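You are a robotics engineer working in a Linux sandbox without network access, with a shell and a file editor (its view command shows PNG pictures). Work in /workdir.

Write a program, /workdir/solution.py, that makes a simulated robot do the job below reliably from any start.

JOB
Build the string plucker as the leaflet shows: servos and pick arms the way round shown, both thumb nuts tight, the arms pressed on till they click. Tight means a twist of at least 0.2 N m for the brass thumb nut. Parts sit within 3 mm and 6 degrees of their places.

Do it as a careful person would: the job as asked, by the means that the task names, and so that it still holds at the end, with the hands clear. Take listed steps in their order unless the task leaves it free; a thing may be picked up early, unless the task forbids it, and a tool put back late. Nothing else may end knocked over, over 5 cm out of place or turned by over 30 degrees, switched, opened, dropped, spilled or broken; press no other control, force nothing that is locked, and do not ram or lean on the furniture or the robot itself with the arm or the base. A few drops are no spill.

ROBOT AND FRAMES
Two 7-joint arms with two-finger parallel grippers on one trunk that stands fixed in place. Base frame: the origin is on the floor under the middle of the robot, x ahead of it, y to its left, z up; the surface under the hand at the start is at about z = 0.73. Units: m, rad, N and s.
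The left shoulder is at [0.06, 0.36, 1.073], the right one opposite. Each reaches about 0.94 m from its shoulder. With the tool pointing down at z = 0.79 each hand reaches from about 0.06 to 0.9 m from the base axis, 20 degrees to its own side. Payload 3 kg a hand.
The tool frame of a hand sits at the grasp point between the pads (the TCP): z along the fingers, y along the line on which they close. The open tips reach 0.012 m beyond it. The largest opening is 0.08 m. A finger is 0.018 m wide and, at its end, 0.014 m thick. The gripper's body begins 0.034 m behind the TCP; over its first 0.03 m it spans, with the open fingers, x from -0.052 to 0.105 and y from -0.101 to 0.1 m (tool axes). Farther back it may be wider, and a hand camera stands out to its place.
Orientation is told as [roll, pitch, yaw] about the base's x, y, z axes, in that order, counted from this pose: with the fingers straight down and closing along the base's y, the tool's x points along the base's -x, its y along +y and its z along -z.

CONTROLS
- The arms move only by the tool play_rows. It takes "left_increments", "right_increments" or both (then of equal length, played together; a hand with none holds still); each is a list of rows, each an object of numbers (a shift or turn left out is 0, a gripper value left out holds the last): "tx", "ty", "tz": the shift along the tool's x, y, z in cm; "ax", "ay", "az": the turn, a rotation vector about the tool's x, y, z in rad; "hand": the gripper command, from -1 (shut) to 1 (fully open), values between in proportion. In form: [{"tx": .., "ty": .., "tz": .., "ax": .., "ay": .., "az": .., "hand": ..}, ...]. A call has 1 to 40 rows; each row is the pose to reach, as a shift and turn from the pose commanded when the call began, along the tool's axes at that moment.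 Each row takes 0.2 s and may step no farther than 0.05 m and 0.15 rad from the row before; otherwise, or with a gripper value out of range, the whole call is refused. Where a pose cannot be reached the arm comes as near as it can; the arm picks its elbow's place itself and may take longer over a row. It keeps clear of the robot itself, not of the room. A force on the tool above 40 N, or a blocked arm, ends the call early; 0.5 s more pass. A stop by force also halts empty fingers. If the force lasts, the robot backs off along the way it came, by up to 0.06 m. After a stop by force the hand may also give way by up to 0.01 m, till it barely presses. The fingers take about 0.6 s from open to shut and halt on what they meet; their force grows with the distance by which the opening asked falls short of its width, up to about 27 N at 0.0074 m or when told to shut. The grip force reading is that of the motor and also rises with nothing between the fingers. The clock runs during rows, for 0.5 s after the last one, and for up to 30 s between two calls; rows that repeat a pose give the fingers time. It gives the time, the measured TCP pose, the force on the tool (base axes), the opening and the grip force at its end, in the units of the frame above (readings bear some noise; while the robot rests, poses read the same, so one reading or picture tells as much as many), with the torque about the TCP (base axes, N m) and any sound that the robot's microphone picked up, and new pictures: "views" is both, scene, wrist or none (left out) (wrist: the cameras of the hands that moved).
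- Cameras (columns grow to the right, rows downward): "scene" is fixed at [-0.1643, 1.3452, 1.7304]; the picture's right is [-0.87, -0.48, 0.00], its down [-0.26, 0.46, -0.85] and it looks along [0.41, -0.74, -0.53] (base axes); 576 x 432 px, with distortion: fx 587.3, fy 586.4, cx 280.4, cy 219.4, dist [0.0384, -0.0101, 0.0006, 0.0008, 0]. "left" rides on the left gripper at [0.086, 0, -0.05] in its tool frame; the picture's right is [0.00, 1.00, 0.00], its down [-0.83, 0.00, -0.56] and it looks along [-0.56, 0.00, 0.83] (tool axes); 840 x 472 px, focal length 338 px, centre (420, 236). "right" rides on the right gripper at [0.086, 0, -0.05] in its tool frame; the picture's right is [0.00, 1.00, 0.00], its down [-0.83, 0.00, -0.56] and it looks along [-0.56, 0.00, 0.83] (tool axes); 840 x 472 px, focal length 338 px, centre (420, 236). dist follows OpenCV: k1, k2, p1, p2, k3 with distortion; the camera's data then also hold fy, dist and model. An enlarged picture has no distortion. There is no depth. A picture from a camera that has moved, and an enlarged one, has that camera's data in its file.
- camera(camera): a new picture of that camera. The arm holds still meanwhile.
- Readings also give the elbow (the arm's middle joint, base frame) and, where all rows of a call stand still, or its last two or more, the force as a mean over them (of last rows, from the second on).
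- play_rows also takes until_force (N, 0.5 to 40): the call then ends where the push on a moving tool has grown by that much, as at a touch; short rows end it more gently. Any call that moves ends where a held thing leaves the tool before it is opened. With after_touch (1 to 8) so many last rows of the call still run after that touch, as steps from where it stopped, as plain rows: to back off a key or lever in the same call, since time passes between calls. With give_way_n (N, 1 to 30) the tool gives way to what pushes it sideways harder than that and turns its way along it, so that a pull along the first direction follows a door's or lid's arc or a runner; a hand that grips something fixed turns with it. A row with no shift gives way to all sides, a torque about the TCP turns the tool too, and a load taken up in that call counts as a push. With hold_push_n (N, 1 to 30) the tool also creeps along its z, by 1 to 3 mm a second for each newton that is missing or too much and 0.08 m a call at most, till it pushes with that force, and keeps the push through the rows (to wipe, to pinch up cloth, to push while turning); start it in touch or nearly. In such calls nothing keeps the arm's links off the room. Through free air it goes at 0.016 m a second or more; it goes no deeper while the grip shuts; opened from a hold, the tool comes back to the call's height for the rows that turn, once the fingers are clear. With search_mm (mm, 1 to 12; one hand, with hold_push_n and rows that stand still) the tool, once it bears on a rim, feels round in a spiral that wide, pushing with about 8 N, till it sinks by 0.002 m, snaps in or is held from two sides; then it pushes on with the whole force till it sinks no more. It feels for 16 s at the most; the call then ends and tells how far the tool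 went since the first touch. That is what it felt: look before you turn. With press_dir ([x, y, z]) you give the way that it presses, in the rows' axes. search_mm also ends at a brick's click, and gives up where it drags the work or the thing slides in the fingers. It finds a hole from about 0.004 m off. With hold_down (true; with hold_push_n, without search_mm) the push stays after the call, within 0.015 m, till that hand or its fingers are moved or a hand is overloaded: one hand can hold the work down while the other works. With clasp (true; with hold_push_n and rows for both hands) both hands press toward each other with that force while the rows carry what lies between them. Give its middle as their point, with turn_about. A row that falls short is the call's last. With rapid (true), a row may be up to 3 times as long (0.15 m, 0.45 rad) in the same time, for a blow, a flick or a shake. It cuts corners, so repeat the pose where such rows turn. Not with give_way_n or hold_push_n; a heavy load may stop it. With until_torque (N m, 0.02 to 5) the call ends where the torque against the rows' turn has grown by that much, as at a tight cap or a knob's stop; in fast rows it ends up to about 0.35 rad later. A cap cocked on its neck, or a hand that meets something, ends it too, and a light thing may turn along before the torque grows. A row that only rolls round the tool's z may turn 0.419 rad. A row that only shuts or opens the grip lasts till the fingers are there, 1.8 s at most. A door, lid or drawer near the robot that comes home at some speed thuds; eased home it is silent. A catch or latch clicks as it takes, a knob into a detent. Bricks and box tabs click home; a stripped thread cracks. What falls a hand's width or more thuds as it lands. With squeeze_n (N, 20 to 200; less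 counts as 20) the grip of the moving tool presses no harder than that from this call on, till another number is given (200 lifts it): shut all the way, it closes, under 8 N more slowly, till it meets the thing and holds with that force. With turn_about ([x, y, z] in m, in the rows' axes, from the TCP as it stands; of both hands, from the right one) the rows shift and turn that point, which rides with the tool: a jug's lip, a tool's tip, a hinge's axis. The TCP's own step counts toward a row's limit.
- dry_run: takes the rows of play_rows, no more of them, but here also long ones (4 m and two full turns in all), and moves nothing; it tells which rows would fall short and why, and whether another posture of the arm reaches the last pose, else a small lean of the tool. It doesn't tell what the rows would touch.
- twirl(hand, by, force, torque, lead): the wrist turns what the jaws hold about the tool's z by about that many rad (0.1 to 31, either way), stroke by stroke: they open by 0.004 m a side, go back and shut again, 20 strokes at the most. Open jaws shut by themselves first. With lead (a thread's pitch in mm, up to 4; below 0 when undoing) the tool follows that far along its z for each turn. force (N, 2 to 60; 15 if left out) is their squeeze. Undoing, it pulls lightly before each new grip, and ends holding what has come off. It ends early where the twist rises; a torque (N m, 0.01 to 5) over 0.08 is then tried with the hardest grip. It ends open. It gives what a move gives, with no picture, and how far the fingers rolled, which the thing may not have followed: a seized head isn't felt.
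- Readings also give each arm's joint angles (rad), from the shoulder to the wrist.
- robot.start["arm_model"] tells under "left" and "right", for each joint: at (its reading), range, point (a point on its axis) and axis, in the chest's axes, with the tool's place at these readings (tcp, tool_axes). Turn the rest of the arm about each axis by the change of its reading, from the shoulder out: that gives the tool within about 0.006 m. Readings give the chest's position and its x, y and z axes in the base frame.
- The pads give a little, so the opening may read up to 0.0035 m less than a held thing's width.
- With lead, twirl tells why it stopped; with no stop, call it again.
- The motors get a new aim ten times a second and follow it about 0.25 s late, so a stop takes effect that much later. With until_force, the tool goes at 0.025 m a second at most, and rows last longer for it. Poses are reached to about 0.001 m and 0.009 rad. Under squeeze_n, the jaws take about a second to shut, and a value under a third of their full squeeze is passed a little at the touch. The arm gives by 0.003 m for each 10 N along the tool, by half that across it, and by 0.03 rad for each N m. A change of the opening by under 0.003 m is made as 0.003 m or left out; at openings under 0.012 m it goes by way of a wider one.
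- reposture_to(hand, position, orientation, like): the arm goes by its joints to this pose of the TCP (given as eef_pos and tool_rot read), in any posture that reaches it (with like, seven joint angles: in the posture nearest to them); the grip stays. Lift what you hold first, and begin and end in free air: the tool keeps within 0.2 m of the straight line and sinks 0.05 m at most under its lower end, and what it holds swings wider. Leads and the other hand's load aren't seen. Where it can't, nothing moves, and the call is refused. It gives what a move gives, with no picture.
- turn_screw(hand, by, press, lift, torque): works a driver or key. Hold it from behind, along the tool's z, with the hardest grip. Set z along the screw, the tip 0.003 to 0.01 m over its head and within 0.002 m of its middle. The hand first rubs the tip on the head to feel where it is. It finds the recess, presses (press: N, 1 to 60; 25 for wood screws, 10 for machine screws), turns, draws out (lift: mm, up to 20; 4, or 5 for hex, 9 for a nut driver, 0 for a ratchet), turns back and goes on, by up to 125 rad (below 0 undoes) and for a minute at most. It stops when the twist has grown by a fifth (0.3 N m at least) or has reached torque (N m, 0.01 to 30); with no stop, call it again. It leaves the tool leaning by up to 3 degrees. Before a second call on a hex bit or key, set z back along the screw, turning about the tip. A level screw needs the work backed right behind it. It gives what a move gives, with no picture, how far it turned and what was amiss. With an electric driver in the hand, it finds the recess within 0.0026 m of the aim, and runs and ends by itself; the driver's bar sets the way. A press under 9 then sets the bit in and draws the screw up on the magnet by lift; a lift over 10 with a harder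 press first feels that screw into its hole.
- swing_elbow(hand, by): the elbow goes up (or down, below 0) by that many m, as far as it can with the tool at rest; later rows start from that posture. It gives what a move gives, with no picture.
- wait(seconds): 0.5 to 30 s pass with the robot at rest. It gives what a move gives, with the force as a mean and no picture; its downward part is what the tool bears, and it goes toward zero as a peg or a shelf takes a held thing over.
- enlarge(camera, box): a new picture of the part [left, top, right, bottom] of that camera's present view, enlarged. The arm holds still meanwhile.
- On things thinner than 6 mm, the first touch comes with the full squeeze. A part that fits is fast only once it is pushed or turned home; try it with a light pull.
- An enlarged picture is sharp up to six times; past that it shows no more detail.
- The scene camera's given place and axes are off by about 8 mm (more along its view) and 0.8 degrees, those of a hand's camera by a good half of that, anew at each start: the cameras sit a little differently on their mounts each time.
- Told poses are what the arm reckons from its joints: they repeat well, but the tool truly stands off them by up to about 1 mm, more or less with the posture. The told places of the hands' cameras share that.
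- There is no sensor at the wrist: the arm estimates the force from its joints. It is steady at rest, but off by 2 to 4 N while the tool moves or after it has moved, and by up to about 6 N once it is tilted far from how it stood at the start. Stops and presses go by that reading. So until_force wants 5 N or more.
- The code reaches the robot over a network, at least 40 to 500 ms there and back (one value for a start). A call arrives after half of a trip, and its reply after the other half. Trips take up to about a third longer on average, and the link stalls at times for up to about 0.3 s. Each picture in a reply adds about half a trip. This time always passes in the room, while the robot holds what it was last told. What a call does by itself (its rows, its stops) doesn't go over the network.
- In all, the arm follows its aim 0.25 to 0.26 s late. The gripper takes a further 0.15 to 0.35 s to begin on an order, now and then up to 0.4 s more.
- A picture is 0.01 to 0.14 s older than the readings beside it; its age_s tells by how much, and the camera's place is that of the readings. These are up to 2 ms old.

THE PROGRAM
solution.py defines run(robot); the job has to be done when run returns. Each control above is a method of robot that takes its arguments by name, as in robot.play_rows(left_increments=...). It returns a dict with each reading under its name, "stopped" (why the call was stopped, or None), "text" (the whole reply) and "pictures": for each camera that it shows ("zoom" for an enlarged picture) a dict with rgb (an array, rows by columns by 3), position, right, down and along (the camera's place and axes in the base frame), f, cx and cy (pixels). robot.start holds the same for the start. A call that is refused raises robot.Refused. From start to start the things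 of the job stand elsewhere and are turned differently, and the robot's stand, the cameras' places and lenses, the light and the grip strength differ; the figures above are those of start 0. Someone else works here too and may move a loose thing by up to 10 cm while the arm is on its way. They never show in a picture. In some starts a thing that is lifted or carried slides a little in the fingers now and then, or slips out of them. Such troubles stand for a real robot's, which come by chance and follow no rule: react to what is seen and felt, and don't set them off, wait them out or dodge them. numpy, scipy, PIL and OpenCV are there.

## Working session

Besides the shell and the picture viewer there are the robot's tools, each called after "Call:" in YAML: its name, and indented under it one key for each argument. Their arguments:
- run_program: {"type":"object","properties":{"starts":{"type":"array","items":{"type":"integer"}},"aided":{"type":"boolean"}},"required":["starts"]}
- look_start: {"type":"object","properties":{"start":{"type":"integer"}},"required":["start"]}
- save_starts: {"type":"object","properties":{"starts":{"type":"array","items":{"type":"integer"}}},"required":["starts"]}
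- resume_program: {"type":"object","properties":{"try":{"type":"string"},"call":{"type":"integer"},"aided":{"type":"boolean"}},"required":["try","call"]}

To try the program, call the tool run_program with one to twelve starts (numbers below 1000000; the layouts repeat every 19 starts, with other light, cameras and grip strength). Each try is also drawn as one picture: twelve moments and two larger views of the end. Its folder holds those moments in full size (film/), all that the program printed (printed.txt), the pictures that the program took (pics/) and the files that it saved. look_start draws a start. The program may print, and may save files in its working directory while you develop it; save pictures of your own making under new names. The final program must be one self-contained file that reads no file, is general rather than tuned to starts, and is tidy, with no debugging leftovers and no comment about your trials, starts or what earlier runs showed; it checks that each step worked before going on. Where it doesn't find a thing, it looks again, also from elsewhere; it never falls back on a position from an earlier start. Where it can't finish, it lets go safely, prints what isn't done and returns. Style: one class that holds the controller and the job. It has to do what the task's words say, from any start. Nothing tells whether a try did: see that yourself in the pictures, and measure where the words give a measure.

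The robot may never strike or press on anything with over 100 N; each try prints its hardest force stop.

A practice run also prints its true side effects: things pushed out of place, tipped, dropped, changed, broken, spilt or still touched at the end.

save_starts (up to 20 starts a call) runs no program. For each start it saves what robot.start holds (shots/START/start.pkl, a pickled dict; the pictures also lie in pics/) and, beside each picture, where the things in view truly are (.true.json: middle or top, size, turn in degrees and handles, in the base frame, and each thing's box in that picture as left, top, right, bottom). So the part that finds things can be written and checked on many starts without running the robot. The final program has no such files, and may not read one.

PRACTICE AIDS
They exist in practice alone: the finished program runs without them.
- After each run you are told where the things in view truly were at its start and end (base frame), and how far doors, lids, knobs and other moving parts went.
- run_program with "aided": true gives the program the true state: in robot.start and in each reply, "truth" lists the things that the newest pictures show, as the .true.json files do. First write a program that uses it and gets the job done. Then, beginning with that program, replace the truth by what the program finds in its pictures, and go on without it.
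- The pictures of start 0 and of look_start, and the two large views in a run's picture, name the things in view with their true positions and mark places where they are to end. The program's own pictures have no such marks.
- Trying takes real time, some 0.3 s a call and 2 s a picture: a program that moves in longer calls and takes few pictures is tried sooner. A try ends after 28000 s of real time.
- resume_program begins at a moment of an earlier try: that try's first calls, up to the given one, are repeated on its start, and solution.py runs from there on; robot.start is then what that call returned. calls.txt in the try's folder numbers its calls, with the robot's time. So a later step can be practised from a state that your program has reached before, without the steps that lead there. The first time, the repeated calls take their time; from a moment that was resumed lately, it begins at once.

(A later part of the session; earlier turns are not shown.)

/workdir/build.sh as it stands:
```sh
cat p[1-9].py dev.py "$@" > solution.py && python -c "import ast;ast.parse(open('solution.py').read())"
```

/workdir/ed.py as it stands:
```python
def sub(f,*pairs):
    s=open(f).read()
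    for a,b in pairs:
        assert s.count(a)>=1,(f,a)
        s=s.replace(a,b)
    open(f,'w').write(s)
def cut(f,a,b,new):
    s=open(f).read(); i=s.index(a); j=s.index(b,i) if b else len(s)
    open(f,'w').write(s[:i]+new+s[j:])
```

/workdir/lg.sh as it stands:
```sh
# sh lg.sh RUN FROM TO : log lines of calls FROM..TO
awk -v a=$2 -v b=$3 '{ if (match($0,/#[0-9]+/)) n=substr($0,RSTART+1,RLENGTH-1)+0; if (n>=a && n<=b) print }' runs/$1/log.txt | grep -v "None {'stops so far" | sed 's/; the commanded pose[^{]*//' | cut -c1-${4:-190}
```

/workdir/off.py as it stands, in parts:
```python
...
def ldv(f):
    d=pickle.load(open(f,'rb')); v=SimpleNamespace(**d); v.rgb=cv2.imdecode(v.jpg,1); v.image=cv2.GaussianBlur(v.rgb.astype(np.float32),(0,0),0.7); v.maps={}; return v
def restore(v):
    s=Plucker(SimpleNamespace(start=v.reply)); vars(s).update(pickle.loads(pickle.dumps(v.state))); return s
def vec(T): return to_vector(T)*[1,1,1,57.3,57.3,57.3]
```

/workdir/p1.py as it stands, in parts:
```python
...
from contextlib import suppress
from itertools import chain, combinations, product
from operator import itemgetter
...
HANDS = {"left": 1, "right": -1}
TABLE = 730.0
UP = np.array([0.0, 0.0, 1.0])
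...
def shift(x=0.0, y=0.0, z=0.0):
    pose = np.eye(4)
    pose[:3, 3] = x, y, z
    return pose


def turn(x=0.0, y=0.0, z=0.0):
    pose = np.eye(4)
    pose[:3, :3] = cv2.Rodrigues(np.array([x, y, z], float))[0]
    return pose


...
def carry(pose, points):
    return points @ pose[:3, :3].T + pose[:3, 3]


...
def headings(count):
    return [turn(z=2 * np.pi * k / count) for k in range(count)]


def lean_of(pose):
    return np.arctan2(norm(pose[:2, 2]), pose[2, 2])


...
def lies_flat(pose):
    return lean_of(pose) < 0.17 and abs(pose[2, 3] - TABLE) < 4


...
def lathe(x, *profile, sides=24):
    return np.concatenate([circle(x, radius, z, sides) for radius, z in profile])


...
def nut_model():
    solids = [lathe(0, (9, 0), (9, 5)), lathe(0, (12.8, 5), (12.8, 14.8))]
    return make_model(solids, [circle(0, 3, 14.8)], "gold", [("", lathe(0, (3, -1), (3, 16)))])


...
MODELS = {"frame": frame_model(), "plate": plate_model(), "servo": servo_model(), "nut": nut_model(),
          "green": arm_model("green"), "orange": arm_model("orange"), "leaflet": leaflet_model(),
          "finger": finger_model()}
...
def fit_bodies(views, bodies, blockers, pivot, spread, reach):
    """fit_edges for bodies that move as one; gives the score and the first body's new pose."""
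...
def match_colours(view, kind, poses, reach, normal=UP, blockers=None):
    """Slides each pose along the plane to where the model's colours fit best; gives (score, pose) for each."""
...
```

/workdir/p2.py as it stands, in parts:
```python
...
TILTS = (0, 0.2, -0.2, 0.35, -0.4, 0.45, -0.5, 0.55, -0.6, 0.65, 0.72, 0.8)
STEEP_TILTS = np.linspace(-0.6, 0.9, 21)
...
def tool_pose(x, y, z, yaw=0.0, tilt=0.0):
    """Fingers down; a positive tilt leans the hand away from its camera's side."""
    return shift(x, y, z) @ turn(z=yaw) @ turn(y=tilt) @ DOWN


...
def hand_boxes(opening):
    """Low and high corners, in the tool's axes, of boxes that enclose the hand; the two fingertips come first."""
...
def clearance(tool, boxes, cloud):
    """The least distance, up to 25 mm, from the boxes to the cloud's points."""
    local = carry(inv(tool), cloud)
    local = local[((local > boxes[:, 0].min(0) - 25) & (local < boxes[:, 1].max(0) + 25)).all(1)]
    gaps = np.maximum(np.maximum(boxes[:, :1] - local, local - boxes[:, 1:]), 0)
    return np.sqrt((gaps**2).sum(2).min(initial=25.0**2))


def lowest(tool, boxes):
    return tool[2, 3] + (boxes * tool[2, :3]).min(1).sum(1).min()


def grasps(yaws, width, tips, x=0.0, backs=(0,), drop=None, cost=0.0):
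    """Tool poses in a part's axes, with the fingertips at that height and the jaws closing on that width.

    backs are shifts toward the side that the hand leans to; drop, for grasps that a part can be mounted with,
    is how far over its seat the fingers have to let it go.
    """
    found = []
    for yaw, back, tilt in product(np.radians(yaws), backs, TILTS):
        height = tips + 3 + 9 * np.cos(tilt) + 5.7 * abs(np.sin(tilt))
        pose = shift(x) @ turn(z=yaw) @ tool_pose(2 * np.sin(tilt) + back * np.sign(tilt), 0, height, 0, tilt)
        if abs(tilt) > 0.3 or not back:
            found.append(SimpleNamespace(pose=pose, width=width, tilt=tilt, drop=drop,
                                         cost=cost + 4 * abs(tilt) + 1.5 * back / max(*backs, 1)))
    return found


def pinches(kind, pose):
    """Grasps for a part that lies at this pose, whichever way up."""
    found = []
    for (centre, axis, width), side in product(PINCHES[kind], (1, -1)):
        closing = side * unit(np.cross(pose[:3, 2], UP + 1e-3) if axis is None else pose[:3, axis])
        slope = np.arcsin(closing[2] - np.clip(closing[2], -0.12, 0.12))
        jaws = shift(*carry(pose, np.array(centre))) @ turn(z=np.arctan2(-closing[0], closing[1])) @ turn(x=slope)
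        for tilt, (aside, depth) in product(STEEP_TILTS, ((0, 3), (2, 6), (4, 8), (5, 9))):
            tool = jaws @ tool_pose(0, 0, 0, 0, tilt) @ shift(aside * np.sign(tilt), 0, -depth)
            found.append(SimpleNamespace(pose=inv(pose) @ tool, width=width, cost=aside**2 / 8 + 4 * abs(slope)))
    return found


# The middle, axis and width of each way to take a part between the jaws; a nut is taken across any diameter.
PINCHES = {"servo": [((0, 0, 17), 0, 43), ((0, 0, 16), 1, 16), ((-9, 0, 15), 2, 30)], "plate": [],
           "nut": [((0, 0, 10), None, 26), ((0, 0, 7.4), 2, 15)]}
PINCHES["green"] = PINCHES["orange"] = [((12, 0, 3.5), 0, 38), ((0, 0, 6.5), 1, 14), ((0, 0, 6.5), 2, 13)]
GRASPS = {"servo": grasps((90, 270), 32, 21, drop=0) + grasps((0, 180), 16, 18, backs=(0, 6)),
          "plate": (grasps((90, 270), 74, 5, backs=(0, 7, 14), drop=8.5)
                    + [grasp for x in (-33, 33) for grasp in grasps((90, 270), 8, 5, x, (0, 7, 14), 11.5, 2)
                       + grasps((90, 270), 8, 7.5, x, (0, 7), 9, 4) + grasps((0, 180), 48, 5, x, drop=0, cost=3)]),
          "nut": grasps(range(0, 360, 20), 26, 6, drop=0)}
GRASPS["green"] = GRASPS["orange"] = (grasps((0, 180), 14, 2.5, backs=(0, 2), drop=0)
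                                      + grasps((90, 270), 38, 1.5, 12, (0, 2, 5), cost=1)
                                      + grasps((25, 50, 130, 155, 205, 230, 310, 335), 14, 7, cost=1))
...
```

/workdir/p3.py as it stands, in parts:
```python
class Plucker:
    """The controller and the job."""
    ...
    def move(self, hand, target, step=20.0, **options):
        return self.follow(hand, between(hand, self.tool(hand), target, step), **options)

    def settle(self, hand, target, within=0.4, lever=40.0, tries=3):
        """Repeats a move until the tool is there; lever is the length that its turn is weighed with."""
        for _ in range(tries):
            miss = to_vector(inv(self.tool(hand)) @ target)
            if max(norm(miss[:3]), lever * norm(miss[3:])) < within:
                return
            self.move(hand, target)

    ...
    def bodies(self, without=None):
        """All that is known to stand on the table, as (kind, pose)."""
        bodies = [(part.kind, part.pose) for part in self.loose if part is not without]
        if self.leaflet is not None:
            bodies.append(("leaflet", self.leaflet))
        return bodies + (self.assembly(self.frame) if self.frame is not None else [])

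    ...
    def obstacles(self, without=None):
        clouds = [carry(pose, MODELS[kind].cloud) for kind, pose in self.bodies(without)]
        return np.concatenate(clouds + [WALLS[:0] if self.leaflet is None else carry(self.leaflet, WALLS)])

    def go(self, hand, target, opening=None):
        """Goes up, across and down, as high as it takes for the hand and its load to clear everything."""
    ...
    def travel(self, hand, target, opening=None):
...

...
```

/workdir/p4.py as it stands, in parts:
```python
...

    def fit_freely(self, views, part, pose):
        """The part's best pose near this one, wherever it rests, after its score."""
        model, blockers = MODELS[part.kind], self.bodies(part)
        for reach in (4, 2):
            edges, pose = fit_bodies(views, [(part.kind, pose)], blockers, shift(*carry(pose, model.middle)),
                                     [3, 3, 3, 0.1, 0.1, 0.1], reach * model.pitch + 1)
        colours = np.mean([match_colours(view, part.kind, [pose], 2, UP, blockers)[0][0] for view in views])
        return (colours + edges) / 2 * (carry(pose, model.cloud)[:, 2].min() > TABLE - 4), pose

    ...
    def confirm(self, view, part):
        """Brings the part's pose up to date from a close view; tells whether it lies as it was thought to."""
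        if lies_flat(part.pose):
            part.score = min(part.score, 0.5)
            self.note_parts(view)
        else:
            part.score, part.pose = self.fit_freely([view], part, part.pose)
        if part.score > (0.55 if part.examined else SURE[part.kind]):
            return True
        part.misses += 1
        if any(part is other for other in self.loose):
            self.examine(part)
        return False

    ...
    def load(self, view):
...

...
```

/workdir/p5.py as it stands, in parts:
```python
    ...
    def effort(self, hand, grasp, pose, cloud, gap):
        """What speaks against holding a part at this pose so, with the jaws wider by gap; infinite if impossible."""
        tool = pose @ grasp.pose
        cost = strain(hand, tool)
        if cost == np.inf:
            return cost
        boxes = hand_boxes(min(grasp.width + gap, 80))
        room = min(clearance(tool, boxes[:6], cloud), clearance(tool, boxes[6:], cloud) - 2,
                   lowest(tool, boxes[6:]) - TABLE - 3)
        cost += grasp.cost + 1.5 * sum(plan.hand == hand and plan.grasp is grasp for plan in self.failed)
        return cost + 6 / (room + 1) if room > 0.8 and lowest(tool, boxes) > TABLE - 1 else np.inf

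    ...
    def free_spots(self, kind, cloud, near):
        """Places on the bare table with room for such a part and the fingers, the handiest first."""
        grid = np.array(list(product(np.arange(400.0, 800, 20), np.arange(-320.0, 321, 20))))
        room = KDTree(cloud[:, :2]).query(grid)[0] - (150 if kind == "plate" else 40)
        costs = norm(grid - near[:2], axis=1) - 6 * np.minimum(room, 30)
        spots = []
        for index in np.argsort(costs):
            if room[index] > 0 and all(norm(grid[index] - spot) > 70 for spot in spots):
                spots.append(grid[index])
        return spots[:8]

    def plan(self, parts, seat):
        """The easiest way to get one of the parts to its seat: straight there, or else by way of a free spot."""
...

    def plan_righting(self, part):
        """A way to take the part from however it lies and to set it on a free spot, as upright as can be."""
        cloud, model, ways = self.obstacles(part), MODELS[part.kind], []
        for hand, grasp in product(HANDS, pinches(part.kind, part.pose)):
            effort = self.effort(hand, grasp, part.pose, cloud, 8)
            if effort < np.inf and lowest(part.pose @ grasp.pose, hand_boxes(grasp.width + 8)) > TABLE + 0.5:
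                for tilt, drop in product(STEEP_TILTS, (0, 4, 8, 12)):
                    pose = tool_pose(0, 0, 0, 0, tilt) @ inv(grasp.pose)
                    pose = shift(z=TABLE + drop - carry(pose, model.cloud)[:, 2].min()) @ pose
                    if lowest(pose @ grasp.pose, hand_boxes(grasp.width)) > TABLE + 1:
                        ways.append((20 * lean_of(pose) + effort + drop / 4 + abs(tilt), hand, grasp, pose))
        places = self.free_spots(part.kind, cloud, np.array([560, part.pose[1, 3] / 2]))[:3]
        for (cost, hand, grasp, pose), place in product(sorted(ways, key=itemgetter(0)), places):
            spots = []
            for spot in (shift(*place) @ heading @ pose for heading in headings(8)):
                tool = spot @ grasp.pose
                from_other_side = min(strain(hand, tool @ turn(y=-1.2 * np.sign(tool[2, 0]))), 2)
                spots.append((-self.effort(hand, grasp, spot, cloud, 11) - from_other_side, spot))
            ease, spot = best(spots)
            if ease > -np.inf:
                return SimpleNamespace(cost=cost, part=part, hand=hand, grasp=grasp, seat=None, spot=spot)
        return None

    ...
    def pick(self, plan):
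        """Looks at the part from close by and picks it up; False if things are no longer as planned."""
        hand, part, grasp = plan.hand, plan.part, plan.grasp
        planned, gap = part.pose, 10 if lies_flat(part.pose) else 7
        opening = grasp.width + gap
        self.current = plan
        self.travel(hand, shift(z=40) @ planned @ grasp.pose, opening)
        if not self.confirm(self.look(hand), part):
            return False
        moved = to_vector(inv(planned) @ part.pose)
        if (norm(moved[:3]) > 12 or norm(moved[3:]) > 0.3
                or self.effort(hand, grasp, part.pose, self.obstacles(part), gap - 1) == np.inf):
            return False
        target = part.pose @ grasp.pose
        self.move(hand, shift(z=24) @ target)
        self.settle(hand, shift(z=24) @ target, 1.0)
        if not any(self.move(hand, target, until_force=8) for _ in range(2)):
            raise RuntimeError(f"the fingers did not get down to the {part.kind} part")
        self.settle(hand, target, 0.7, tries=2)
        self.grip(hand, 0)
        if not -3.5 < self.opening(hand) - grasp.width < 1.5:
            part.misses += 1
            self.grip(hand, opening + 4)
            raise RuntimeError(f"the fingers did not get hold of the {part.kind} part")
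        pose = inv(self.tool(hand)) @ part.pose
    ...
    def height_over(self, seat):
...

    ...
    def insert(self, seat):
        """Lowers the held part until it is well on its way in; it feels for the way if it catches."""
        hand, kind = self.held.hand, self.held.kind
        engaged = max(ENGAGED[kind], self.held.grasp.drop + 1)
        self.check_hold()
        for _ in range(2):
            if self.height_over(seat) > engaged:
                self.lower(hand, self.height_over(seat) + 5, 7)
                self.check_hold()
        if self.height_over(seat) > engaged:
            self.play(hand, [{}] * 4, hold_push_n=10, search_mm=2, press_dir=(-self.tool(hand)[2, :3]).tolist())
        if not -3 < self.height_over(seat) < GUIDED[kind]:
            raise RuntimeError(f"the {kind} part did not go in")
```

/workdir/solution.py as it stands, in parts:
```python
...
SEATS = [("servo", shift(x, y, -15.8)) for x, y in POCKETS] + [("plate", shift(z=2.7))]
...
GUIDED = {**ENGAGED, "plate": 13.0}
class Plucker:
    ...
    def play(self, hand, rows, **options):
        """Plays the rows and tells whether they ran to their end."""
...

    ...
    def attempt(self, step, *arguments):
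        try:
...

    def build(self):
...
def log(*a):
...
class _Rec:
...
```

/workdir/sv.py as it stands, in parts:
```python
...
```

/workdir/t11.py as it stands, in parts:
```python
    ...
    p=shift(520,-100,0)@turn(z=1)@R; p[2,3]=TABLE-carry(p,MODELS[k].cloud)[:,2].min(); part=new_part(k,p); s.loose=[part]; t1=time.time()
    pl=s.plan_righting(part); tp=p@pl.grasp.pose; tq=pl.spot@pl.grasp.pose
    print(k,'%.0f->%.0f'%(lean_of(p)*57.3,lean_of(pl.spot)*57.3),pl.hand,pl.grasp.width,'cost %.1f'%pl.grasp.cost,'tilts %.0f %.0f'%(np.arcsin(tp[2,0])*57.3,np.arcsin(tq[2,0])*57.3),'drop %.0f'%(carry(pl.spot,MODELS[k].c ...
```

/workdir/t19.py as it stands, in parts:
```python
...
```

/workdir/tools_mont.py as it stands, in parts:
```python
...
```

```bash
cd /workdir && export OPENBLAS_NUM_THREADS=1 && cat > /tmp/e.py <<'E'
import sys; sys.path.insert(0,'.')
from ed import *
sub('p1.py',("solids = [lathe(0, (9, 0), (9, 5)), lathe(0, (12.8, 5), (12.8, 14.8))]","solids = [lathe(0, (8.5, 0), (8.5, 5)), lathe(0, (12.8, 5), (12.8, 14.8)), lathe(0, (3, -0.2), (3, 0))]"),
 ("from itertools import chain, combinations, product","from itertools import chain, combinations, islice, product"))
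cut('p2.py','def pinches(kind, pose):','GRASPS = {"servo"','''def pinch(points):
    """Where the jaws close on these points, given in the tool's axes: the middle, the width, and how badly they hold."""
    x, y, z = points.T
    swept, touched = y[(abs(x) < 10) & (z < 12.5)], points[(abs(x) < 7.5) & (abs(z - 2.5) < 7)]
    if len(touched) < 20 or np.ptp(touched[:, 1]) < 5:
        return 0.0, 0.0, np.inf
    low, high = touched[:, 1].min(), touched[:, 1].max()
    one, other = touched[touched[:, 1] < low + 0.8, ::2], touched[touched[:, 1] > high - 0.8, ::2]
    skew = norm(np.maximum(np.maximum(one.min(0) - other.max(0), other.min(0) - one.max(0)), 0)) / (high - low)
    return (low + high) / 2, np.ptp(swept) + 0.4, 1.5 * (np.ptp(swept) - high + low) + 15 * skew


def pinches(kind, pose):
    """Grasps for a part that lies at this pose, whichever way up."""
    model, found = MODELS[kind], []
    closings = [(heading @ turn(x=slope))[:3, 1] for heading in headings(24) for slope in (0, 0.35, -0.35, 0.7, -0.7)]
    for closing, tilt in product([*pose[:3, :3].T, *-pose[:3, :3].T, *closings], STEEP_TILTS):
        slope = np.arctan2(closing[2], norm(closing[:2]))
        jaws = shift(*carry(pose, model.middle)) @ turn(z=np.arctan2(-closing[0], closing[1])) @ turn(x=slope)
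        jaws = inv(pose) @ jaws @ tool_pose(0, 0, 0, 0, tilt)
        points = carry(inv(jaws), model.skin[::1 + len(model.skin) // 2500])
        for aside, depth in product((0, -4, 4, -9, 9), (3, 7, 11, 16)) if abs(slope) < 0.8 else []:
            middle, width, flaw = pinch(points - [aside, 0, -depth])
            if flaw < 5 and width < 70:
                found.append(SimpleNamespace(pose=jaws @ shift(aside, middle, -depth), width=width,
                                             cost=flaw + 4 * abs(slope) + (aside**2 + (depth - 3) ** 2) / 25))
    return found


def set_down(kind, grasp):
    """The most upright pose, just over the table, that a part held so can be let go in, after its cost."""
    held, boxes = inv(grasp.pose), hand_boxes(grasp.width)
    ups = np.c_[np.sin(STEEP_TILTS), 0 * STEEP_TILTS, -np.cos(STEEP_TILTS)]
    under_part = -(carry(held, MODELS[kind].cloud) @ ups.T).min(0)
    under_hand = (-(boxes[:, :, None] * ups).min(1).sum(2).T + np.where(np.arange(len(boxes)) < 6, 1, 5)).max(1)
    drops = np.maximum(under_hand - under_part, 0)
    costs = 20 * np.arccos(np.clip(ups @ held[:3, 2], -1, 1)) + abs(STEEP_TILTS) + drops / 4 + 99 * (drops > 13)
    index = costs.argmin()
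    return costs[index], tool_pose(0, 0, TABLE + under_part[index] + drops[index], 0, STEEP_TILTS[index]) @ held


''')
cut('p5.py','    def plan_righting(self, part):','        places = self.free_spots(part.kind, cloud, np.array([560, part.pose[1, 3] / 2]))','''    def plan_righting(self, part, gap):
        """A way to take the part from however it lies and to set it on a free spot, as upright as can be."""
        cloud, ways = self.obstacles(part), []
        options = [(grasp, *set_down(part.kind, grasp)) for grasp in pinches(part.kind, part.pose)]
        for (grasp, cost, pose), hand in product(sorted(options, key=lambda way: way[0].cost + way[1]), HANDS):
            if len(ways) < 60 and lowest(part.pose @ grasp.pose, hand_boxes(grasp.width + gap)) > TABLE + 0.5:
                effort = self.effort(hand, grasp, part.pose, cloud, gap + 1)
                ways += [(cost + effort, hand, grasp, pose)] * int(effort < np.inf)
''')
E
python /tmp/e.py; cat > t20.py <<'E'
from off import *
C=pickle.load(open('cases.pkl','rb'))
for n in map(int,sys.argv[1:]):
    f,st,reply,i=C[n]; s=Plucker(SimpleNamespace(start=reply)); vars(s).update(st); part=s.loose[i]; p=part.pose; k=part.kind
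    t1=time.time()
    for gap in (7,3,-1):
        pl=s.plan_righting(part,gap)
        if pl: break
    if not pl: print(n,k,'NONE','%.1fs'%(time.time()-t1)); continue
    tp=p@pl.grasp.pose; tq=pl.spot@pl.grasp.pose
    print(n,k,'gap',gap,'%.0f->%.0f'%(lean_of(p)*57.3,lean_of(pl.spot)*57.3),pl.hand,'w %.1f'%pl.grasp.width,'cost %.1f'%pl.grasp.cost,'tilts %.0f %.0f slope %.0f'%(np.arcsin(tp[2,0])*57.3,np.arcsin(tq[2,0])*57.3,np.arcsin(tp[2,1])*57.3),'drop %.0f'%(carry(pl.spot,MODELS[k].cloud)[:,2].min()-TABLE),'closing',pl.grasp.pose[:3,1],'mid in tool',carry(inv(pl.grasp.pose),MODELS[k].middle),'%.1fs'%(time.time()-t1),flush=True)
E
(python t20.py 0 2 3 8 9 10 11 12 15 > /tmp/a.txt &  python t20.py 16 18 21 22 24 27 31 13 > /tmp/b.txt; wait); cat /tmp/a.txt /tmp/b.txt
```

```text
0 orange gap 7 90->15 right w 38.9 cost 4.2 tilts 47 -30 slope 0 drop 3 closing [-0.99  0.09  0.15] mid in tool [-4.  -0.5 11. ] 4.7s
2 servo gap 7 90->13 left w 43.0 cost 1.3 tilts -26 52 slope -0 drop 2 closing [ 1.  0. -0.] mid in tool [4.   0.24 7.  ] 6.2s
3 servo gap 7 91->30 left w 43.0 cost 1.3 tilts -9 52 slope 0 drop 1 closing [-1. -0. -0.] mid in tool [ 4.   -0.24  7.  ] 10.0s
8 nut gap 7 32->2 left w 25.6 cost 2.6 tilts 30 -4 slope -0 drop 0 closing [-0.56 -0.83 -0.02] mid in tool [-0.    0.06 11.  ] 8.4s
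9 nut gap 7 177->100 left w 25.6 cost 2.6 tilts -26 52 slope -0 drop 0 closing [ 0.92  0.38 -0.  ] mid in tool [-0. -0. 11.] 7.9s
10 nut gap 7 89->14 left w 26.5 cost 0.6 tilts -26 52 slope -0 drop 5 closing [ 0.74 -0.66  0.14] mid in tool [ 0.   -0.22  7.  ] 7.7s
11 servo gap 7 99->57 left w 44.3 cost 1.6 tilts 30 -34 slope -0 drop 3 closing [0.68 0.1  0.72] mid in tool [-4.    0.39  7.  ] 12.1s
12 servo gap 7 27->1 left w 16.3 cost 0.6 tilts -0 -26 slope -0 drop 0 closing [-0.  1. -0.] mid in tool [ 0. -0.  7.] 6.1s
15 green gap 7 59->3 left w 37.6 cost 7.1 tilts -4 52 slope -4 drop 13 closing [ 1. -0. -0.] mid in tool [ 9.    0.09 11.  ] 32.9s
16 servo gap 7 51->1 left w 45.3 cost 2.2 tilts 26 -26 slope -0 drop -0 closing [-0.92 -0.39 -0.01] mid in tool [-4.   -0.21  7.  ] 7.8s
18 servo gap 7 90->4 left w 43.0 cost 1.3 tilts -34 52 slope -0 drop 2 closing [-1. -0.  0.] mid in tool [ 4.   -0.24  7.  ] 6.6s
21 nut gap 7 178->101 left w 25.8 cost 2.7 tilts -26 52 slope -0 drop 0 closing [-0.88 -0.48 -0.02] mid in tool [-0.   -0.06 11.  ] 7.7s
22 nut gap 7 178->101 left w 25.7 cost 2.6 tilts -26 52 slope -0 drop -0 closing [-0.02  1.    0.  ] mid in tool [ 0.    0.01 11.  ] 7.9s
24 orange gap 7 42->39 left w 18.5 cost 9.0 tilts -0 13 slope 0 drop 0 closing [-0.37  0.68 -0.63] mid in tool [-9.   -4.33 11.  ] 48.0s
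27 nut gap 7 142->70 left w 25.6 cost 3.7 tilts -21 52 slope -8 drop 3 closing [-1.  0. -0.] mid in tool [ 4.  0. 11.] 15.4s
31 orange gap 7 91->14 left w 38.8 cost 1.5 tilts 52 -26 slope -0 drop 2 closing [0.99 0.09 0.07] mid in tool [-4.   0.2  7. ] 6.4s
13 plate gap 7 33->13 left w 13.1 cost 10.7 tilts -4 -4 slope -20 drop -0 closing [-0.01  0.97  0.23] mid in tool [-4.   32.49 16.  ] 2.8s
```

```bash
cd /workdir && export OPENBLAS_NUM_THREADS=1 && cat > /tmp/e.py <<'E'
import sys; sys.path.insert(0,'.')
from ed import *
cut('p2.py','def grasps(yaws','def set_down','''def grasps(yaws, width, tips, x=0.0, backs=(0,), drop=None, cost=0.0):
    """Tool poses in a part's axes, with the fingertips at that height and the jaws closing on that width.

    The hand comes from the direction "above", open wider by gap. backs are shifts toward the side that it leans to;
    drop, for grasps that a part can be mounted with, is how far over its seat the fingers have to let it go.
    """
    found = []
    for yaw, back, tilt in product(np.radians(yaws), backs, TILTS):
        height = tips + 3 + 9 * np.cos(tilt) + 5.7 * abs(np.sin(tilt))
        pose = shift(x) @ turn(z=yaw) @ tool_pose(2 * np.sin(tilt) + back * np.sign(tilt), 0, height, 0, tilt)
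        if abs(tilt) > 0.3 or not back:
            found.append(SimpleNamespace(pose=pose, width=width, gap=10, above=UP, tilt=tilt, drop=drop,
                                         cost=cost + 4 * abs(tilt) + 1.5 * back / max(*backs, 1)))
    return found


def pinch(jaws, points):
    """The grasp of jaws that close on these points, given in their axes; None if they would not hold."""
    x, y, z = points.T
    passed, touched = y[(abs(x) < 10) & (z < 12.5)], points[(abs(x) < 7.5) & (abs(z - 2.5) < 7)]
    if len(touched) < 20 or not 5 < np.ptp(touched[:, 1]) < 65:
        return None
    low, high = touched[:, 1].min(), touched[:, 1].max()
    one, other = touched[touched[:, 1] < low + 0.8, ::2], touched[touched[:, 1] > high - 0.8, ::2]
    skew = norm(np.maximum(np.maximum(one.min(0) - other.max(0), other.min(0) - one.max(0)), 0)) / (high - low)
    bulge = np.ptp(passed) - (high - low)
    if 15 * skew + 1.5 * bulge > 5:
        return None
    return SimpleNamespace(pose=jaws @ shift(y=(low + high) / 2), width=high - low + 0.4, gap=7 + bulge,
                           above=-jaws[:3, 2], cost=15 * skew + 1.5 * bulge)


def pinches(kind, pose):
    """Yields grasps for a part that lies at this pose, whichever way up."""
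    model = MODELS[kind]
    closings = [(heading @ turn(x=slope))[:3, 1] for heading in headings(24) for slope in (0, 0.35, -0.35, 0.7, -0.7)]
    closings += [side * axis for side in (1, -1) for axis in pose[:3, :3].T if abs(axis[2]) < 0.72]
    for (x, y, z), tilt in product(closings, STEEP_TILTS):
        jaws = shift(*carry(pose, model.middle)) @ turn(z=np.arctan2(-x, y)) @ turn(x=np.arcsin(z))
        jaws = inv(pose) @ jaws @ tool_pose(0, 0, 0, 0, tilt)
        points = carry(inv(jaws), model.skin[::1 + len(model.skin) // 2500])
        for aside, depth in product((0, -4, 4, -9, 9), (3, 7, 11, 16)):
            grasp = pinch(jaws @ shift(aside, 0, -depth), points - [aside, 0, -depth])
            if grasp:
                grasp.cost += 4 * abs(z) + (aside**2 + (depth - 3) ** 2) / 25
                yield grasp


''')
cut('p5.py','    def plan_righting(self, part, gap):','            spots = []\n            for spot in (shift(*place) @ heading @ pose','''    def plan_righting(self, part):
        """A way to take the part from however it lies and to set it on a free spot, as upright as can be."""
        cloud, options = self.obstacles(part), []
        near = cloud[norm(cloud - part.pose[:3, 3], axis=1) < 60]
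        for grasp in pinches(part.kind, part.pose):
            tool, boxes = part.pose @ grasp.pose, hand_boxes(grasp.width + grasp.gap)
            if lowest(tool, boxes) > TABLE + 0.5 and clearance(tool, boxes[:4], near) > 1.3:
                options.append((*set_down(part.kind, grasp), grasp))
        options.sort(key=lambda option: option[0] + option[2].cost)
        ways = ((cost + self.effort(hand, grasp, part.pose, cloud, grasp.gap + 1), hand, grasp, pose)
                for (cost, pose, grasp), hand in product(options, HANDS))
        ways = sorted(islice((way for way in ways if way[0] < np.inf), 60), key=itemgetter(0))
        places = self.free_spots(part.kind, cloud, np.array([560, part.pose[1, 3] / 2]))[:3]
        for (cost, hand, grasp, pose), place in product(ways, places):
''')
sub('p5.py',
("cost += grasp.cost + 1.5 * sum(plan.hand == hand and plan.grasp is grasp for plan in self.failed)",
 "cost += grasp.cost + 1.5 * sum(plan.hand == hand and abs(plan.grasp.pose - grasp.pose)[:3, :3].max() < 0.15\n                                       for plan in self.failed)"),
("""        planned, gap = part.pose, 10 if lies_flat(part.pose) else 7
        opening = grasp.width + gap
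""","""        planned, opening = part.pose, grasp.width + grasp.gap
"""),
("self.travel(hand, shift(z=40) @ planned @ grasp.pose, opening)","self.travel(hand, planned @ shift(*40 * grasp.above) @ grasp.pose, opening)"),
("self.obstacles(part), gap - 1)","self.obstacles(part), grasp.gap - 1)"),
("""        target = part.pose @ grasp.pose
        self.move(hand, shift(z=24) @ target)
        self.settle(hand, shift(z=24) @ target, 1.0)
""","""        target, above = part.pose @ grasp.pose, part.pose @ shift(*24 * grasp.above) @ grasp.pose
        self.move(hand, above)
        self.settle(hand, above, 1.0)
"""))
sub('t20.py',("""    for gap in (7,3,-1):
        pl=s.plan_righting(part,gap)
        if pl: break
""","    pl=s.plan_righting(part)\n"),("'gap',gap,","'gap %.1f'%pl.grasp.gap,"))
E
python /tmp/e.py; (python t20.py 0 2 3 8 9 10 11 12 15 > /tmp/a.txt &  python t20.py 16 18 21 22 24 27 31 13 > /tmp/b.txt; wait); cat /tmp/a.txt /tmp/b.txt; for d in runs/02[345]*; do grep -A9 ' t=[0-9]* 6 p' $d/log.txt | grep 'inserted\|press\|search\|lined' | cut -c1-170 | tr '\n' ' '; echo $d; done
```

```text
0 orange gap 7.7 90->15 right w 38.2 cost 4.2 tilts 47 -30 slope 0 drop 3 closing [-0.99  0.09  0.15] mid in tool [-4.  -0.5 11. ] 4.1s
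2 servo gap 7.0 90->13 left w 43.0 cost 1.3 tilts -26 52 slope -0 drop 2 closing [ 1.  0. -0.] mid in tool [4.   0.24 7.  ] 5.7s
3 servo gap 7.0 91->30 left w 43.0 cost 1.3 tilts -9 52 slope 0 drop 1 closing [-1. -0. -0.] mid in tool [ 4.   -0.24  7.  ] 7.1s
8 nut gap 7.0 32->2 left w 25.6 cost 2.6 tilts 30 -4 slope -0 drop 0 closing [-0.56 -0.83 -0.02] mid in tool [-0.    0.06 11.  ] 5.6s
9 nut gap 7.0 177->100 left w 25.6 cost 2.6 tilts -26 52 slope -0 drop 0 closing [ 0.92  0.38 -0.  ] mid in tool [-0. -0. 11.] 5.0s
10 nut gap 7.0 89->14 left w 26.5 cost 0.6 tilts -26 52 slope -0 drop 5 closing [ 0.74 -0.66  0.14] mid in tool [ 0.   -0.22  7.  ] 6.4s
11 servo gap 7.2 99->57 left w 44.1 cost 1.6 tilts 30 -34 slope -0 drop 3 closing [0.68 0.1  0.72] mid in tool [-4.    0.39  7.  ] 6.2s
12 servo gap 7.0 27->1 left w 16.3 cost 0.6 tilts -0 -26 slope -0 drop 0 closing [-0.  1. -0.] mid in tool [ 0. -0.  7.] 8.4s
15 green gap 9.2 59->19 left w 34.9 cost 10.1 tilts -9 47 slope -0 drop 0 closing [0.94 0.12 0.33] mid in tool [-0.   -1.11 16.  ] 12.6s
16 servo gap 7.0 51->1 left w 45.3 cost 2.2 tilts 26 -26 slope -0 drop -0 closing [-0.92 -0.39 -0.01] mid in tool [-4.   -0.21  7.  ] 10.7s
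18 servo gap 7.0 90->4 left w 43.0 cost 1.3 tilts -34 52 slope -0 drop 2 closing [-1. -0.  0.] mid in tool [ 4.   -0.24  7.  ] 12.7s
21 nut gap 7.1 178->101 left w 25.7 cost 2.7 tilts -26 52 slope -0 drop 0 closing [-0.88 -0.48 -0.02] mid in tool [-0.   -0.06 11.  ] 5.5s
22 nut gap 7.0 178->101 left w 25.6 cost 2.6 tilts -26 52 slope -0 drop -0 closing [-0.02  1.    0.  ] mid in tool [ 0.    0.01 11.  ] 5.4s
24 orange gap 9.7 42->39 left w 15.8 cost 9.8 tilts 4 17 slope 0 drop 0 closing [-0.37  0.68 -0.63] mid in tool [-9.   -4.48 11.  ] 12.3s
27 nut gap 7.0 142->70 left w 25.6 cost 3.7 tilts -21 52 slope -8 drop 3 closing [-1. -0. -0.] mid in tool [ 4.  0. 11.] 6.1s
31 orange gap 7.0 91->9 left w 38.3 cost 3.6 tilts 51 -30 slope -5 drop 5 closing [ 1. -0.  0.] mid in tool [-4.    0.09 11.  ] 10.5s
13 plate gap 8.2 33->13 left w 11.9 cost 10.6 tilts -4 -4 slope -20 drop -0 closing [-0.01  0.97  0.23] mid in tool [-4.   32.49 16.  ] 2.5s
  #165 lined [ 0.05  0.   20.67  0.1  -0.34  0.31]   #166 inserted 11.27 runs/023_start76
  #169 lined [ 0.01 -0.9  20.55  0.19  0.03  0.23]   #170 inserted 7.25 runs/023_start77
  #165 lined [-0.62  0.1  21.95  0.35 -0.01 -0.11]   #166 inserted 11.85 runs/023_start78
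  #188 lined [-0.13 -0.2  21.39  0.23 -0.31 -0.34]   #189 inserted 7.09 runs/023_start79
  #224 lined [-0.26  0.41 20.81  0.28 -0.32 -0.21]   #225 inserted 0.91 runs/023_start80
  #172 lined [-0.45  0.37 21.14  0.03 -0.1  -0.2 ] runs/023_start82
  #274 lined [-0.77  0.07 21.69  0.06  0.01 -0.22]   #275 inserted 11.79 runs/023_start84
  #158 lined [-0.08  0.09 21.52  0.13  0.16 -0.05]   #159 inserted 11.22 runs/023_start86
  #237 lined [ 0.39 -0.63 21.51 -0.06 -0.01  0.13]   #238 inserted 10.92 runs/023_start88
  #174 lined [ 0.61 -0.51 20.97 -0.51 -0.03  0.21]   #175 inserted 7.28 runs/023_start91
runs/024_start100
  #230 lined [ 0.05  1.33 21.23  0.27  0.01  0.22]   #231 inserted 11.07 runs/024_start102
  #160 lined [ 0.4   0.29 20.52 -0.   -0.01  0.29]   #161 inserted 6.81 runs/024_start103
  #200 lined [ 0.41 -0.7  20.97 -0.45  0.01  0.01]   #201 inserted 7.69 runs/024_start104
  #157 lined [-0.14 -0.13 21.3  -0.3  -0.07 -0.38]   #159 inserted 9.9 runs/024_start106
  #158 lined [ 0.38  0.1  21.79 -0.44  0.11 -0.2 ]   #159 inserted 6.39 runs/024_start108
  #164 lined [ 0.65  0.4  20.72 -0.58  0.04  0.42]   #167 inserted 10.72 runs/024_start109
runs/024_start111
  #196 lined [ 0.14 -0.53 20.92  0.57 -0.14  0.1 ]   #197 inserted 7.12 runs/024_start112
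  #178 lined [-1.19  0.22 20.71  0.   -0.01  0.08]   #181 inserted 6.54 runs/024_start113
runs/025_start111
  #217 lined [ 0.14  0.11 20.86  0.12 -0.2   0.07]   #218 inserted 6.96 runs/025_start114
runs/025_start115
  #228 lined [ 0.5  -0.38 21.31  0.05 -0.03 -0.03]   #229 inserted 7.51 runs/025_start116
  #218 lined [-0.1  -0.19 21.7   0.35  0.24  0.07]   #219 inserted 7.79 runs/025_start118
  #209 lined [ 0.2   0.04 20.66  0.09  0.2  -0.06]   #212 inserted 7.07 runs/025_start120
```

```bash
cd /workdir && export OPENBLAS_NUM_THREADS=1 && cat > /tmp/e.py <<'E'
import sys; sys.path.insert(0,'.')
from ed import *
sub('p5.py',("""        if self.height_over(seat) > engaged:
            self.play(hand, [{}] * 4""","""        if self.height_over(seat) > (engaged if self.failed else GUIDED[kind]):
            self.play(hand, [{}] * 4"""))
E
python /tmp/e.py
cat > resume2.py <<'E'
"""usage: python resume2.py snippet.py VIEW.pkl ... -> solution.py that restores the matching state and runs go(s)"""
import sys,pickle,base64,subprocess
D=[pickle.load(open(f,'rb')) for f in sys.argv[2:]]
blob=base64.b64encode(pickle.dumps([(d['n'],list(d['reply']['left_joint angles'])+list(d['reply']['right_joint angles']),d['state']) for d in D])).decode()
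open('_extra.py','w').write(open(sys.argv[1]).read()+f'''
import base64 as _b64
def run(robot):
    q=np.r_[robot.start['left_joint angles'],robot.start['right_joint angles']]
    n,_,state=min(_pk.loads(_b64.b64decode("{blob}")),key=lambda c:norm(q-c[1]))
    r=_Rec(robot); r.n=n
    s=Plucker(r); vars(s).update(state)
    try: go(s)
    except Exception: log(_tb.format_exc()); print('CRASH')
''')
subprocess.run('sh build.sh _extra.py',shell=True)
E
cat > s2.py <<'E'
def go(s):
    count=len(s.built)
    for _ in range(14):
        if len(s.built)==count: s.attempt(s.mount_part,*SEATS[count])
    print('built',count,len(s.built))
E
sh lg.sh 023_start84 262 280; ls runs/023_start84 | grep 'v2[67]'; for c in "025_start111 126 139" "025_start114 655 666" "025_start115 148 159" "025_start116 756 769" "025_start118 362 374" "025_start116 275 291"; do echo $c; sh lg.sh $c 150; done
```

```text
  #265 pick True p(775,-76,-89)0.91 z 730.36 [ 0.25  0.    0.02 -0.23 -0.07  0.25]
  #267 load [0.9, 0.9, 0.9] [-0.31  0.   -0.06 -0.21  0.11  0.36] op 73.2
  #267 frame [0.76, 0.74] [ 0.52  2.62  1.82 -0.43 -0.25  0.04]
  #269 load [0.89, 0.89, 0.89] [-0.32  0.01 -0.05 -0.2   0.09  0.36] op 73.2
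  #269 frame [0.84, 0.85] [ 0.12 -0.16  0.03  0.1  -0.02  0.01]
  #274 lined [-0.77  0.07 21.69  0.06  0.01 -0.22]
  #275 inserted 11.79
  #278 frame [0.5, 0.35] [ 0.  0. -0. -0.  0. -0.]
v261.pkl
v267.pkl
v269.pkl
v278.pkl
025_start111 126 139
  #135 examine True s(705,-16,-19)0.79 z 12.3 up [ 0.02  0.99 -0.15] cpu 10.46
025_start114 655 666
  #663 examine True g(652,67,-70)0.83 z 36.49 up [-0.08 -0.85  0.52] cpu 3.94
025_start115 148 159
  #156 examine True s(693,83,89)0.74 z 26.55 up [ 0.29 -0.71  0.64] cpu 10.95
#156 t=308 4 s(693,83,89)0.74 left cost 14.01 w 32 tilt 0.8 [460.17  59.83 730.     0.     0.   135.01] cpu 53.33
  #158 pick False s(697,88,90)0.67 z 753.55 False
025_start116 756 769
  #764 examine True o(632,30,-93)0.90 z 35.96 up [-0.06  0.66  0.75] cpu 4.01
   #766 swing_elbow None {'left hand out of reach, approached as far as the arm can': 'row 1'}
025_start118 362 374
  #371 examine True n(754,114,-35)0.81 z 18.74 up [ 0.14  0.6  -0.79] cpu 3.59
025_start116 275 291
  #288 examine True n(523,59,-3)0.79 z 14.02 up [ 0.    0.04 -1.  ] cpu 3.79
#288 t=611 7 n(523,59,-3)0.79 left cost 48.35 w 26 tilt None [558.8  138.82 752.66 112.14 -52.13 -23.41] cpu 84.26
```

```bash
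cd /workdir && export OPENBLAS_NUM_THREADS=1 && cat > t21.py <<'E'
from off import *
C=pickle.load(open('cases.pkl','rb'))
for n in (0,1,2,3,4,5,7,8,9,10,12,13,14,16,18,19,21,25,26,28,29,30,31):
    f,st,reply,i=C[n]; v=ldv(f); s=restore(v); part=s.loose[i]; model=MODELS[part.kind]; out=[]
    for lee in (1,.25):
        pose=part.pose; bl=s.bodies(part)
        for reach in (4,2):
            e,pose=fit_bodies([v],[(part.kind,pose)],bl,shift(*carry(pose,model.middle)),np.multiply([3,3,3,.1,.1,.1],lee),reach*model.pitch+1)
        c=match_colours(v,part.kind,[pose],2,UP,bl)[0][0]
        out.append('%.2f %.2f %s %.0f'%(e,c,carry(pose,model.middle)-carry(part.pose,model.middle),norm(vec(inv(part.pose)@pose)[3:])))
    print(n,part.kind,'%.2f'%part.score,*out,sep=' | ')
E
python t21.py; python sv.py 025_start115 152 154 156 158 -k servo 2>&1 | tail -1; ls runs/025_start115 | grep 'v1[45]'
```

```text
0 | orange | 0.91 | 1.00 0.85 [-0.13 -0.08  0.1 ] 3 | 1.00 0.85 [-0.06 -0.1   0.28] 1
1 | orange | 0.95 | 0.96 0.92 [-0.17 -0.17  0.05] 2 | 0.96 0.92 [-0.19 -0.15  0.08] 1
2 | servo | 0.84 | 0.95 0.71 [-0.53  2.63 -1.07] 0 | 0.96 0.71 [-0.54  2.62 -1.07] 0
3 | servo | 0.82 | 0.95 0.76 [0.06 0.58 1.66] 1 | 0.95 0.76 [0.05 0.58 1.68] 1
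4 | servo | 0.83 | 0.96 0.69 [-0.18 -0.08  1.85] 1 | 0.96 0.69 [-0.21 -0.09  1.88] 1
5 | servo | 0.85 | 0.96 0.76 [-0.4   1.72 -2.99] 4 | 0.91 0.78 [-0.35  1.75 -2.69] 2
7 | servo | 0.85 | 0.96 0.77 [0.96 0.12 0.4 ] 1 | 0.97 0.77 [0.92 0.11 0.38] 1
8 | nut | 0.82 | 0.80 0.87 [1.46 0.19 1.13] 21 | 0.69 0.88 [ 0.48 -0.1   1.54] 3
9 | nut | 0.82 | 0.98 0.89 [ 0.31 -0.2   0.16] 2 | 0.98 0.89 [ 0.23 -0.15  0.22] 2
10 | nut | 0.86 | 0.98 0.84 [-0.19 -0.86  0.24] 5 | 0.96 0.83 [-0.13 -0.85  0.28] 1
12 | servo | 0.76 | 0.95 0.78 [ 0.74  0.63 -0.82] 1 | 0.94 0.78 [ 0.66  0.59 -0.71] 1
13 | plate | 0.88 | 0.89 0.96 [ 0.06  0.03 -0.17] 0 | 0.89 0.96 [ 0.06  0.03 -0.17] 0
14 | green | 0.88 | 0.94 0.59 [0.51 0.05 0.07] 1 | 0.96 0.59 [ 0.49 -0.12 -0.01] 1
16 | servo | 0.74 | 0.79 0.55 [ 4.37  3.33 -3.62] 5 | 0.84 0.52 [ 1.02  0.55 -0.67] 1
18 | servo | 0.83 | 0.96 0.65 [-0.63  0.35  1.4 ] 0 | 0.95 0.65 [-0.64  0.34  1.41] 0
19 | plate | 0.90 | 0.91 0.95 [-3.   -0.14  1.03] 0 | 0.91 0.95 [-3.   -0.14  1.02] 0
21 | nut | 0.79 | 0.92 0.67 [-0.33  0.47  1.21] 2 | 0.93 0.68 [-0.33  0.45  1.18] 2
25 | servo | 0.81 | 0.94 0.69 [ 0.71 -0.25 -0.81] 2 | 0.94 0.68 [ 0.75 -0.26 -0.75] 1
26 | plate | 0.90 | 0.89 0.95 [ 0.   -0.23  0.3 ] 0 | 0.89 0.95 [ 0.   -0.23  0.3 ] 0
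28 | plate | 0.85 | 0.92 0.97 [ 0.37  0.2  -0.55] 0 | 0.92 0.97 [ 0.37  0.2  -0.55] 0
29 | nut | 0.88 | 0.99 0.74 [0.41 0.13 0.15] 3 | 1.00 0.74 [0.38 0.13 0.13] 1
30 | green | 0.97 | 0.99 0.85 [-0.06 -1.49  0.51] 1 | 0.96 0.85 [-0.15 -1.42  0.62] 1
31 | orange | 0.95 | 1.00 0.93 [ 1.   -2.35 -0.62] 4 | 0.98 0.92 [ 1.08 -2.34 -0.24] 1
v144.pkl
v146.pkl
v148.pkl
v150.pkl
v152.pkl
v154.pkl
v156.pkl
v158.pkl
```

```bash
cd /workdir && export OPENBLAS_NUM_THREADS=1 && cat > /tmp/e.py <<'E'
import sys; sys.path.insert(0,'.')
from ed import *
sub('p4.py',("def fit_freely(self, views, part, pose):","def fit_freely(self, views, part, pose, leeway=3.0):"),
("[3, 3, 3, 0.1, 0.1, 0.1], reach * model.pitch + 1)","[leeway] * 3 + [leeway / 30] * 3, reach * model.pitch + 1)"),
("self.fit_freely([view], part, part.pose)","self.fit_freely([view], part, part.pose, 0.8)"))
E
python /tmp/e.py; python resume2.py s2.py runs/025_start111/v138.pkl runs/025_start114/v665.pkl runs/025_start115/v160.pkl runs/025_start116/v768.pkl runs/025_start116/v290.pkl runs/025_start118/v373.pkl runs/023_start84/v278.pkl; ls -la solution.py
```

```text
-rw-r--r-- 1 agent agent 137102 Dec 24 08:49 solution.py
```

Call:
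resume_program:
  try: "025_start111"
  call: 138

```text
start 111: the program ran to its end; ended at 602 s after 108 calls; force stops 0; side effects: none; picture: runs/026_start111/film.png
truly, at the start (base frame, m): plucker frame middle [0.63, -0.057, 0.753], turned 91.0 degrees; clamp plate middle [0.757, -0.113, 0.737], turned -91.0 degrees; mini servo middle [0.669, 0.24, 0.749], turned 140.0 degrees; mini servo middle [0.581, 0.204, 0.749], turned 130.0 degrees; mini servo middle [0.745, 0.196, 0.749], turned 159.0 degrees; mini servo middle [0.643, 0.331, 0.749], turned -87.0 degrees; mini servo middle [0.587, 0.145, 0.749], turned -39.0 degrees; mini servo middle [0.706, 0.306, 0.749], turned -101.0 degrees; pick arm middle [0.675, -0.329, 0.743], turned 6.0 degrees; pick arm middle [0.606, -0.268, 0.743], turned -122.0 degrees; pick arm middle [0.517, 0.034, 0.743], turned -102.0 degrees; pick arm middle [0.539, -0.355, 0.743], turned -97.0 degrees; pick arm middle [0.461, -0.096, 0.743], turned -163.0 degrees; pick arm middle [0.531, -0.064, 0.743], turned -178.0 degrees; brass thumb nut middle [0.743, 0.127, 0.737], turned -1.0 degrees; brass thumb nut middle [0.798, -0.347, 0.737], turned -148.0 degrees
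truly, at the end (base frame, m): plucker frame middle [0.63, -0.057, 0.753], turned 91.0 degrees; clamp plate middle [0.757, -0.113, 0.737], turned -91.0 degrees; mini servo middle [0.601, -0.005, 0.758], turned 90.0 degrees; mini servo middle [0.612, -0.071, 0.758], turned 91.0 degrees; mini servo middle [0.745, 0.196, 0.749], turned 159.0 degrees; mini servo middle [0.654, -0.136, 0.758], turned 90.0 degrees; mini servo middle [0.624, -0.137, 0.758], turned 91.0 degrees; mini servo middle [0.644, -0.07, 0.758], turned 91.0 degrees; pick arm middle [0.675, -0.329, 0.743], turned 6.0 degrees; pick arm middle [0.606, -0.268, 0.743], turned -122.0 degrees; pick arm middle [0.517, 0.034, 0.743], turned -102.0 degrees; pick arm middle [0.539, -0.355, 0.743], turned -97.0 degrees; pick arm middle [0.461, -0.096, 0.743], turned -163.0 degrees; pick arm middle [0.531, -0.064, 0.743], turned -178.0 degrees; brass thumb nut middle [0.743, 0.127, 0.737], turned -1.0 degrees; brass thumb nut middle [0.798, -0.347, 0.737], turned -148.0 degrees
built 4 5
```

Call:
resume_program:
  try: "023_start84"
  call: 278

```text
start 84: the program ran to its end; ended at 666 s after 43 calls; force stops 0; side effects: none; picture: runs/027_start84/film.png
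truly, at the start (base frame, m): plucker frame middle [0.654, -0.081, 0.753], turned -89.0 degrees; clamp plate middle [0.775, -0.09, 0.737], turned -90.0 degrees; mini servo middle [0.526, -0.156, 0.749], turned -25.0 degrees; mini servo middle [0.417, -0.049, 0.749], turned -108.0 degrees; mini servo middle [0.605, 0.121, 0.749], turned -48.0 degrees; mini servo middle [0.536, 0.013, 0.749], turned 102.0 degrees; mini servo middle [0.81, 0.18, 0.749], turned 19.0 degrees; mini servo middle [0.748, 0.158, 0.749], turned -8.0 degrees; pick arm middle [0.555, -0.08, 0.743], turned 83.0 degrees; pick arm middle [0.493, -0.293, 0.743], turned -135.0 degrees; pick arm middle [0.633, -0.287, 0.743], turned -160.0 degrees; pick arm middle [0.563, -0.362, 0.743], turned -24.0 degrees; pick arm middle [0.77, -0.389, 0.743], turned 170.0 degrees; pick arm middle [0.663, -0.503, 0.743], turned 140.0 degrees; brass thumb nut middle [0.684, 0.118, 0.737], turned -151.0 degrees; brass thumb nut middle [0.553, -0.437, 0.737], turned -83.0 degrees
truly, at the end (base frame, m): plucker frame middle [0.654, -0.081, 0.753], turned -89.0 degrees; clamp plate middle [0.657, -0.081, 0.764], turned -88.0 degrees; mini servo middle [0.684, -0.132, 0.758], turned -88.0 degrees; mini servo middle [0.66, 0.0, 0.758], turned -89.0 degrees; mini servo middle [0.628, -0.002, 0.758], turned -88.0 degrees; mini servo middle [0.673, -0.067, 0.758], turned -88.0 degrees; mini servo middle [0.653, -0.133, 0.758], turned -89.0 degrees; mini servo middle [0.641, -0.067, 0.758], turned -88.0 degrees; pick arm middle [0.555, -0.08, 0.743], turned 83.0 degrees; pick arm middle [0.493, -0.293, 0.743], turned -135.0 degrees; pick arm middle [0.633, -0.287, 0.743], turned -160.0 degrees; pick arm middle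 [0.563, -0.362, 0.743], turned -24.0 degrees; pick arm middle [0.77, -0.389, 0.743], turned 170.0 degrees; pick arm middle [0.663, -0.503, 0.743], turned 140.0 degrees; brass thumb nut middle [0.684, 0.118, 0.737], turned -151.0 degrees; brass thumb nut middle [0.553, -0.437, 0.737], turned -83.0 degrees
Setback: the plate part does not sit right.
built 6 7
```

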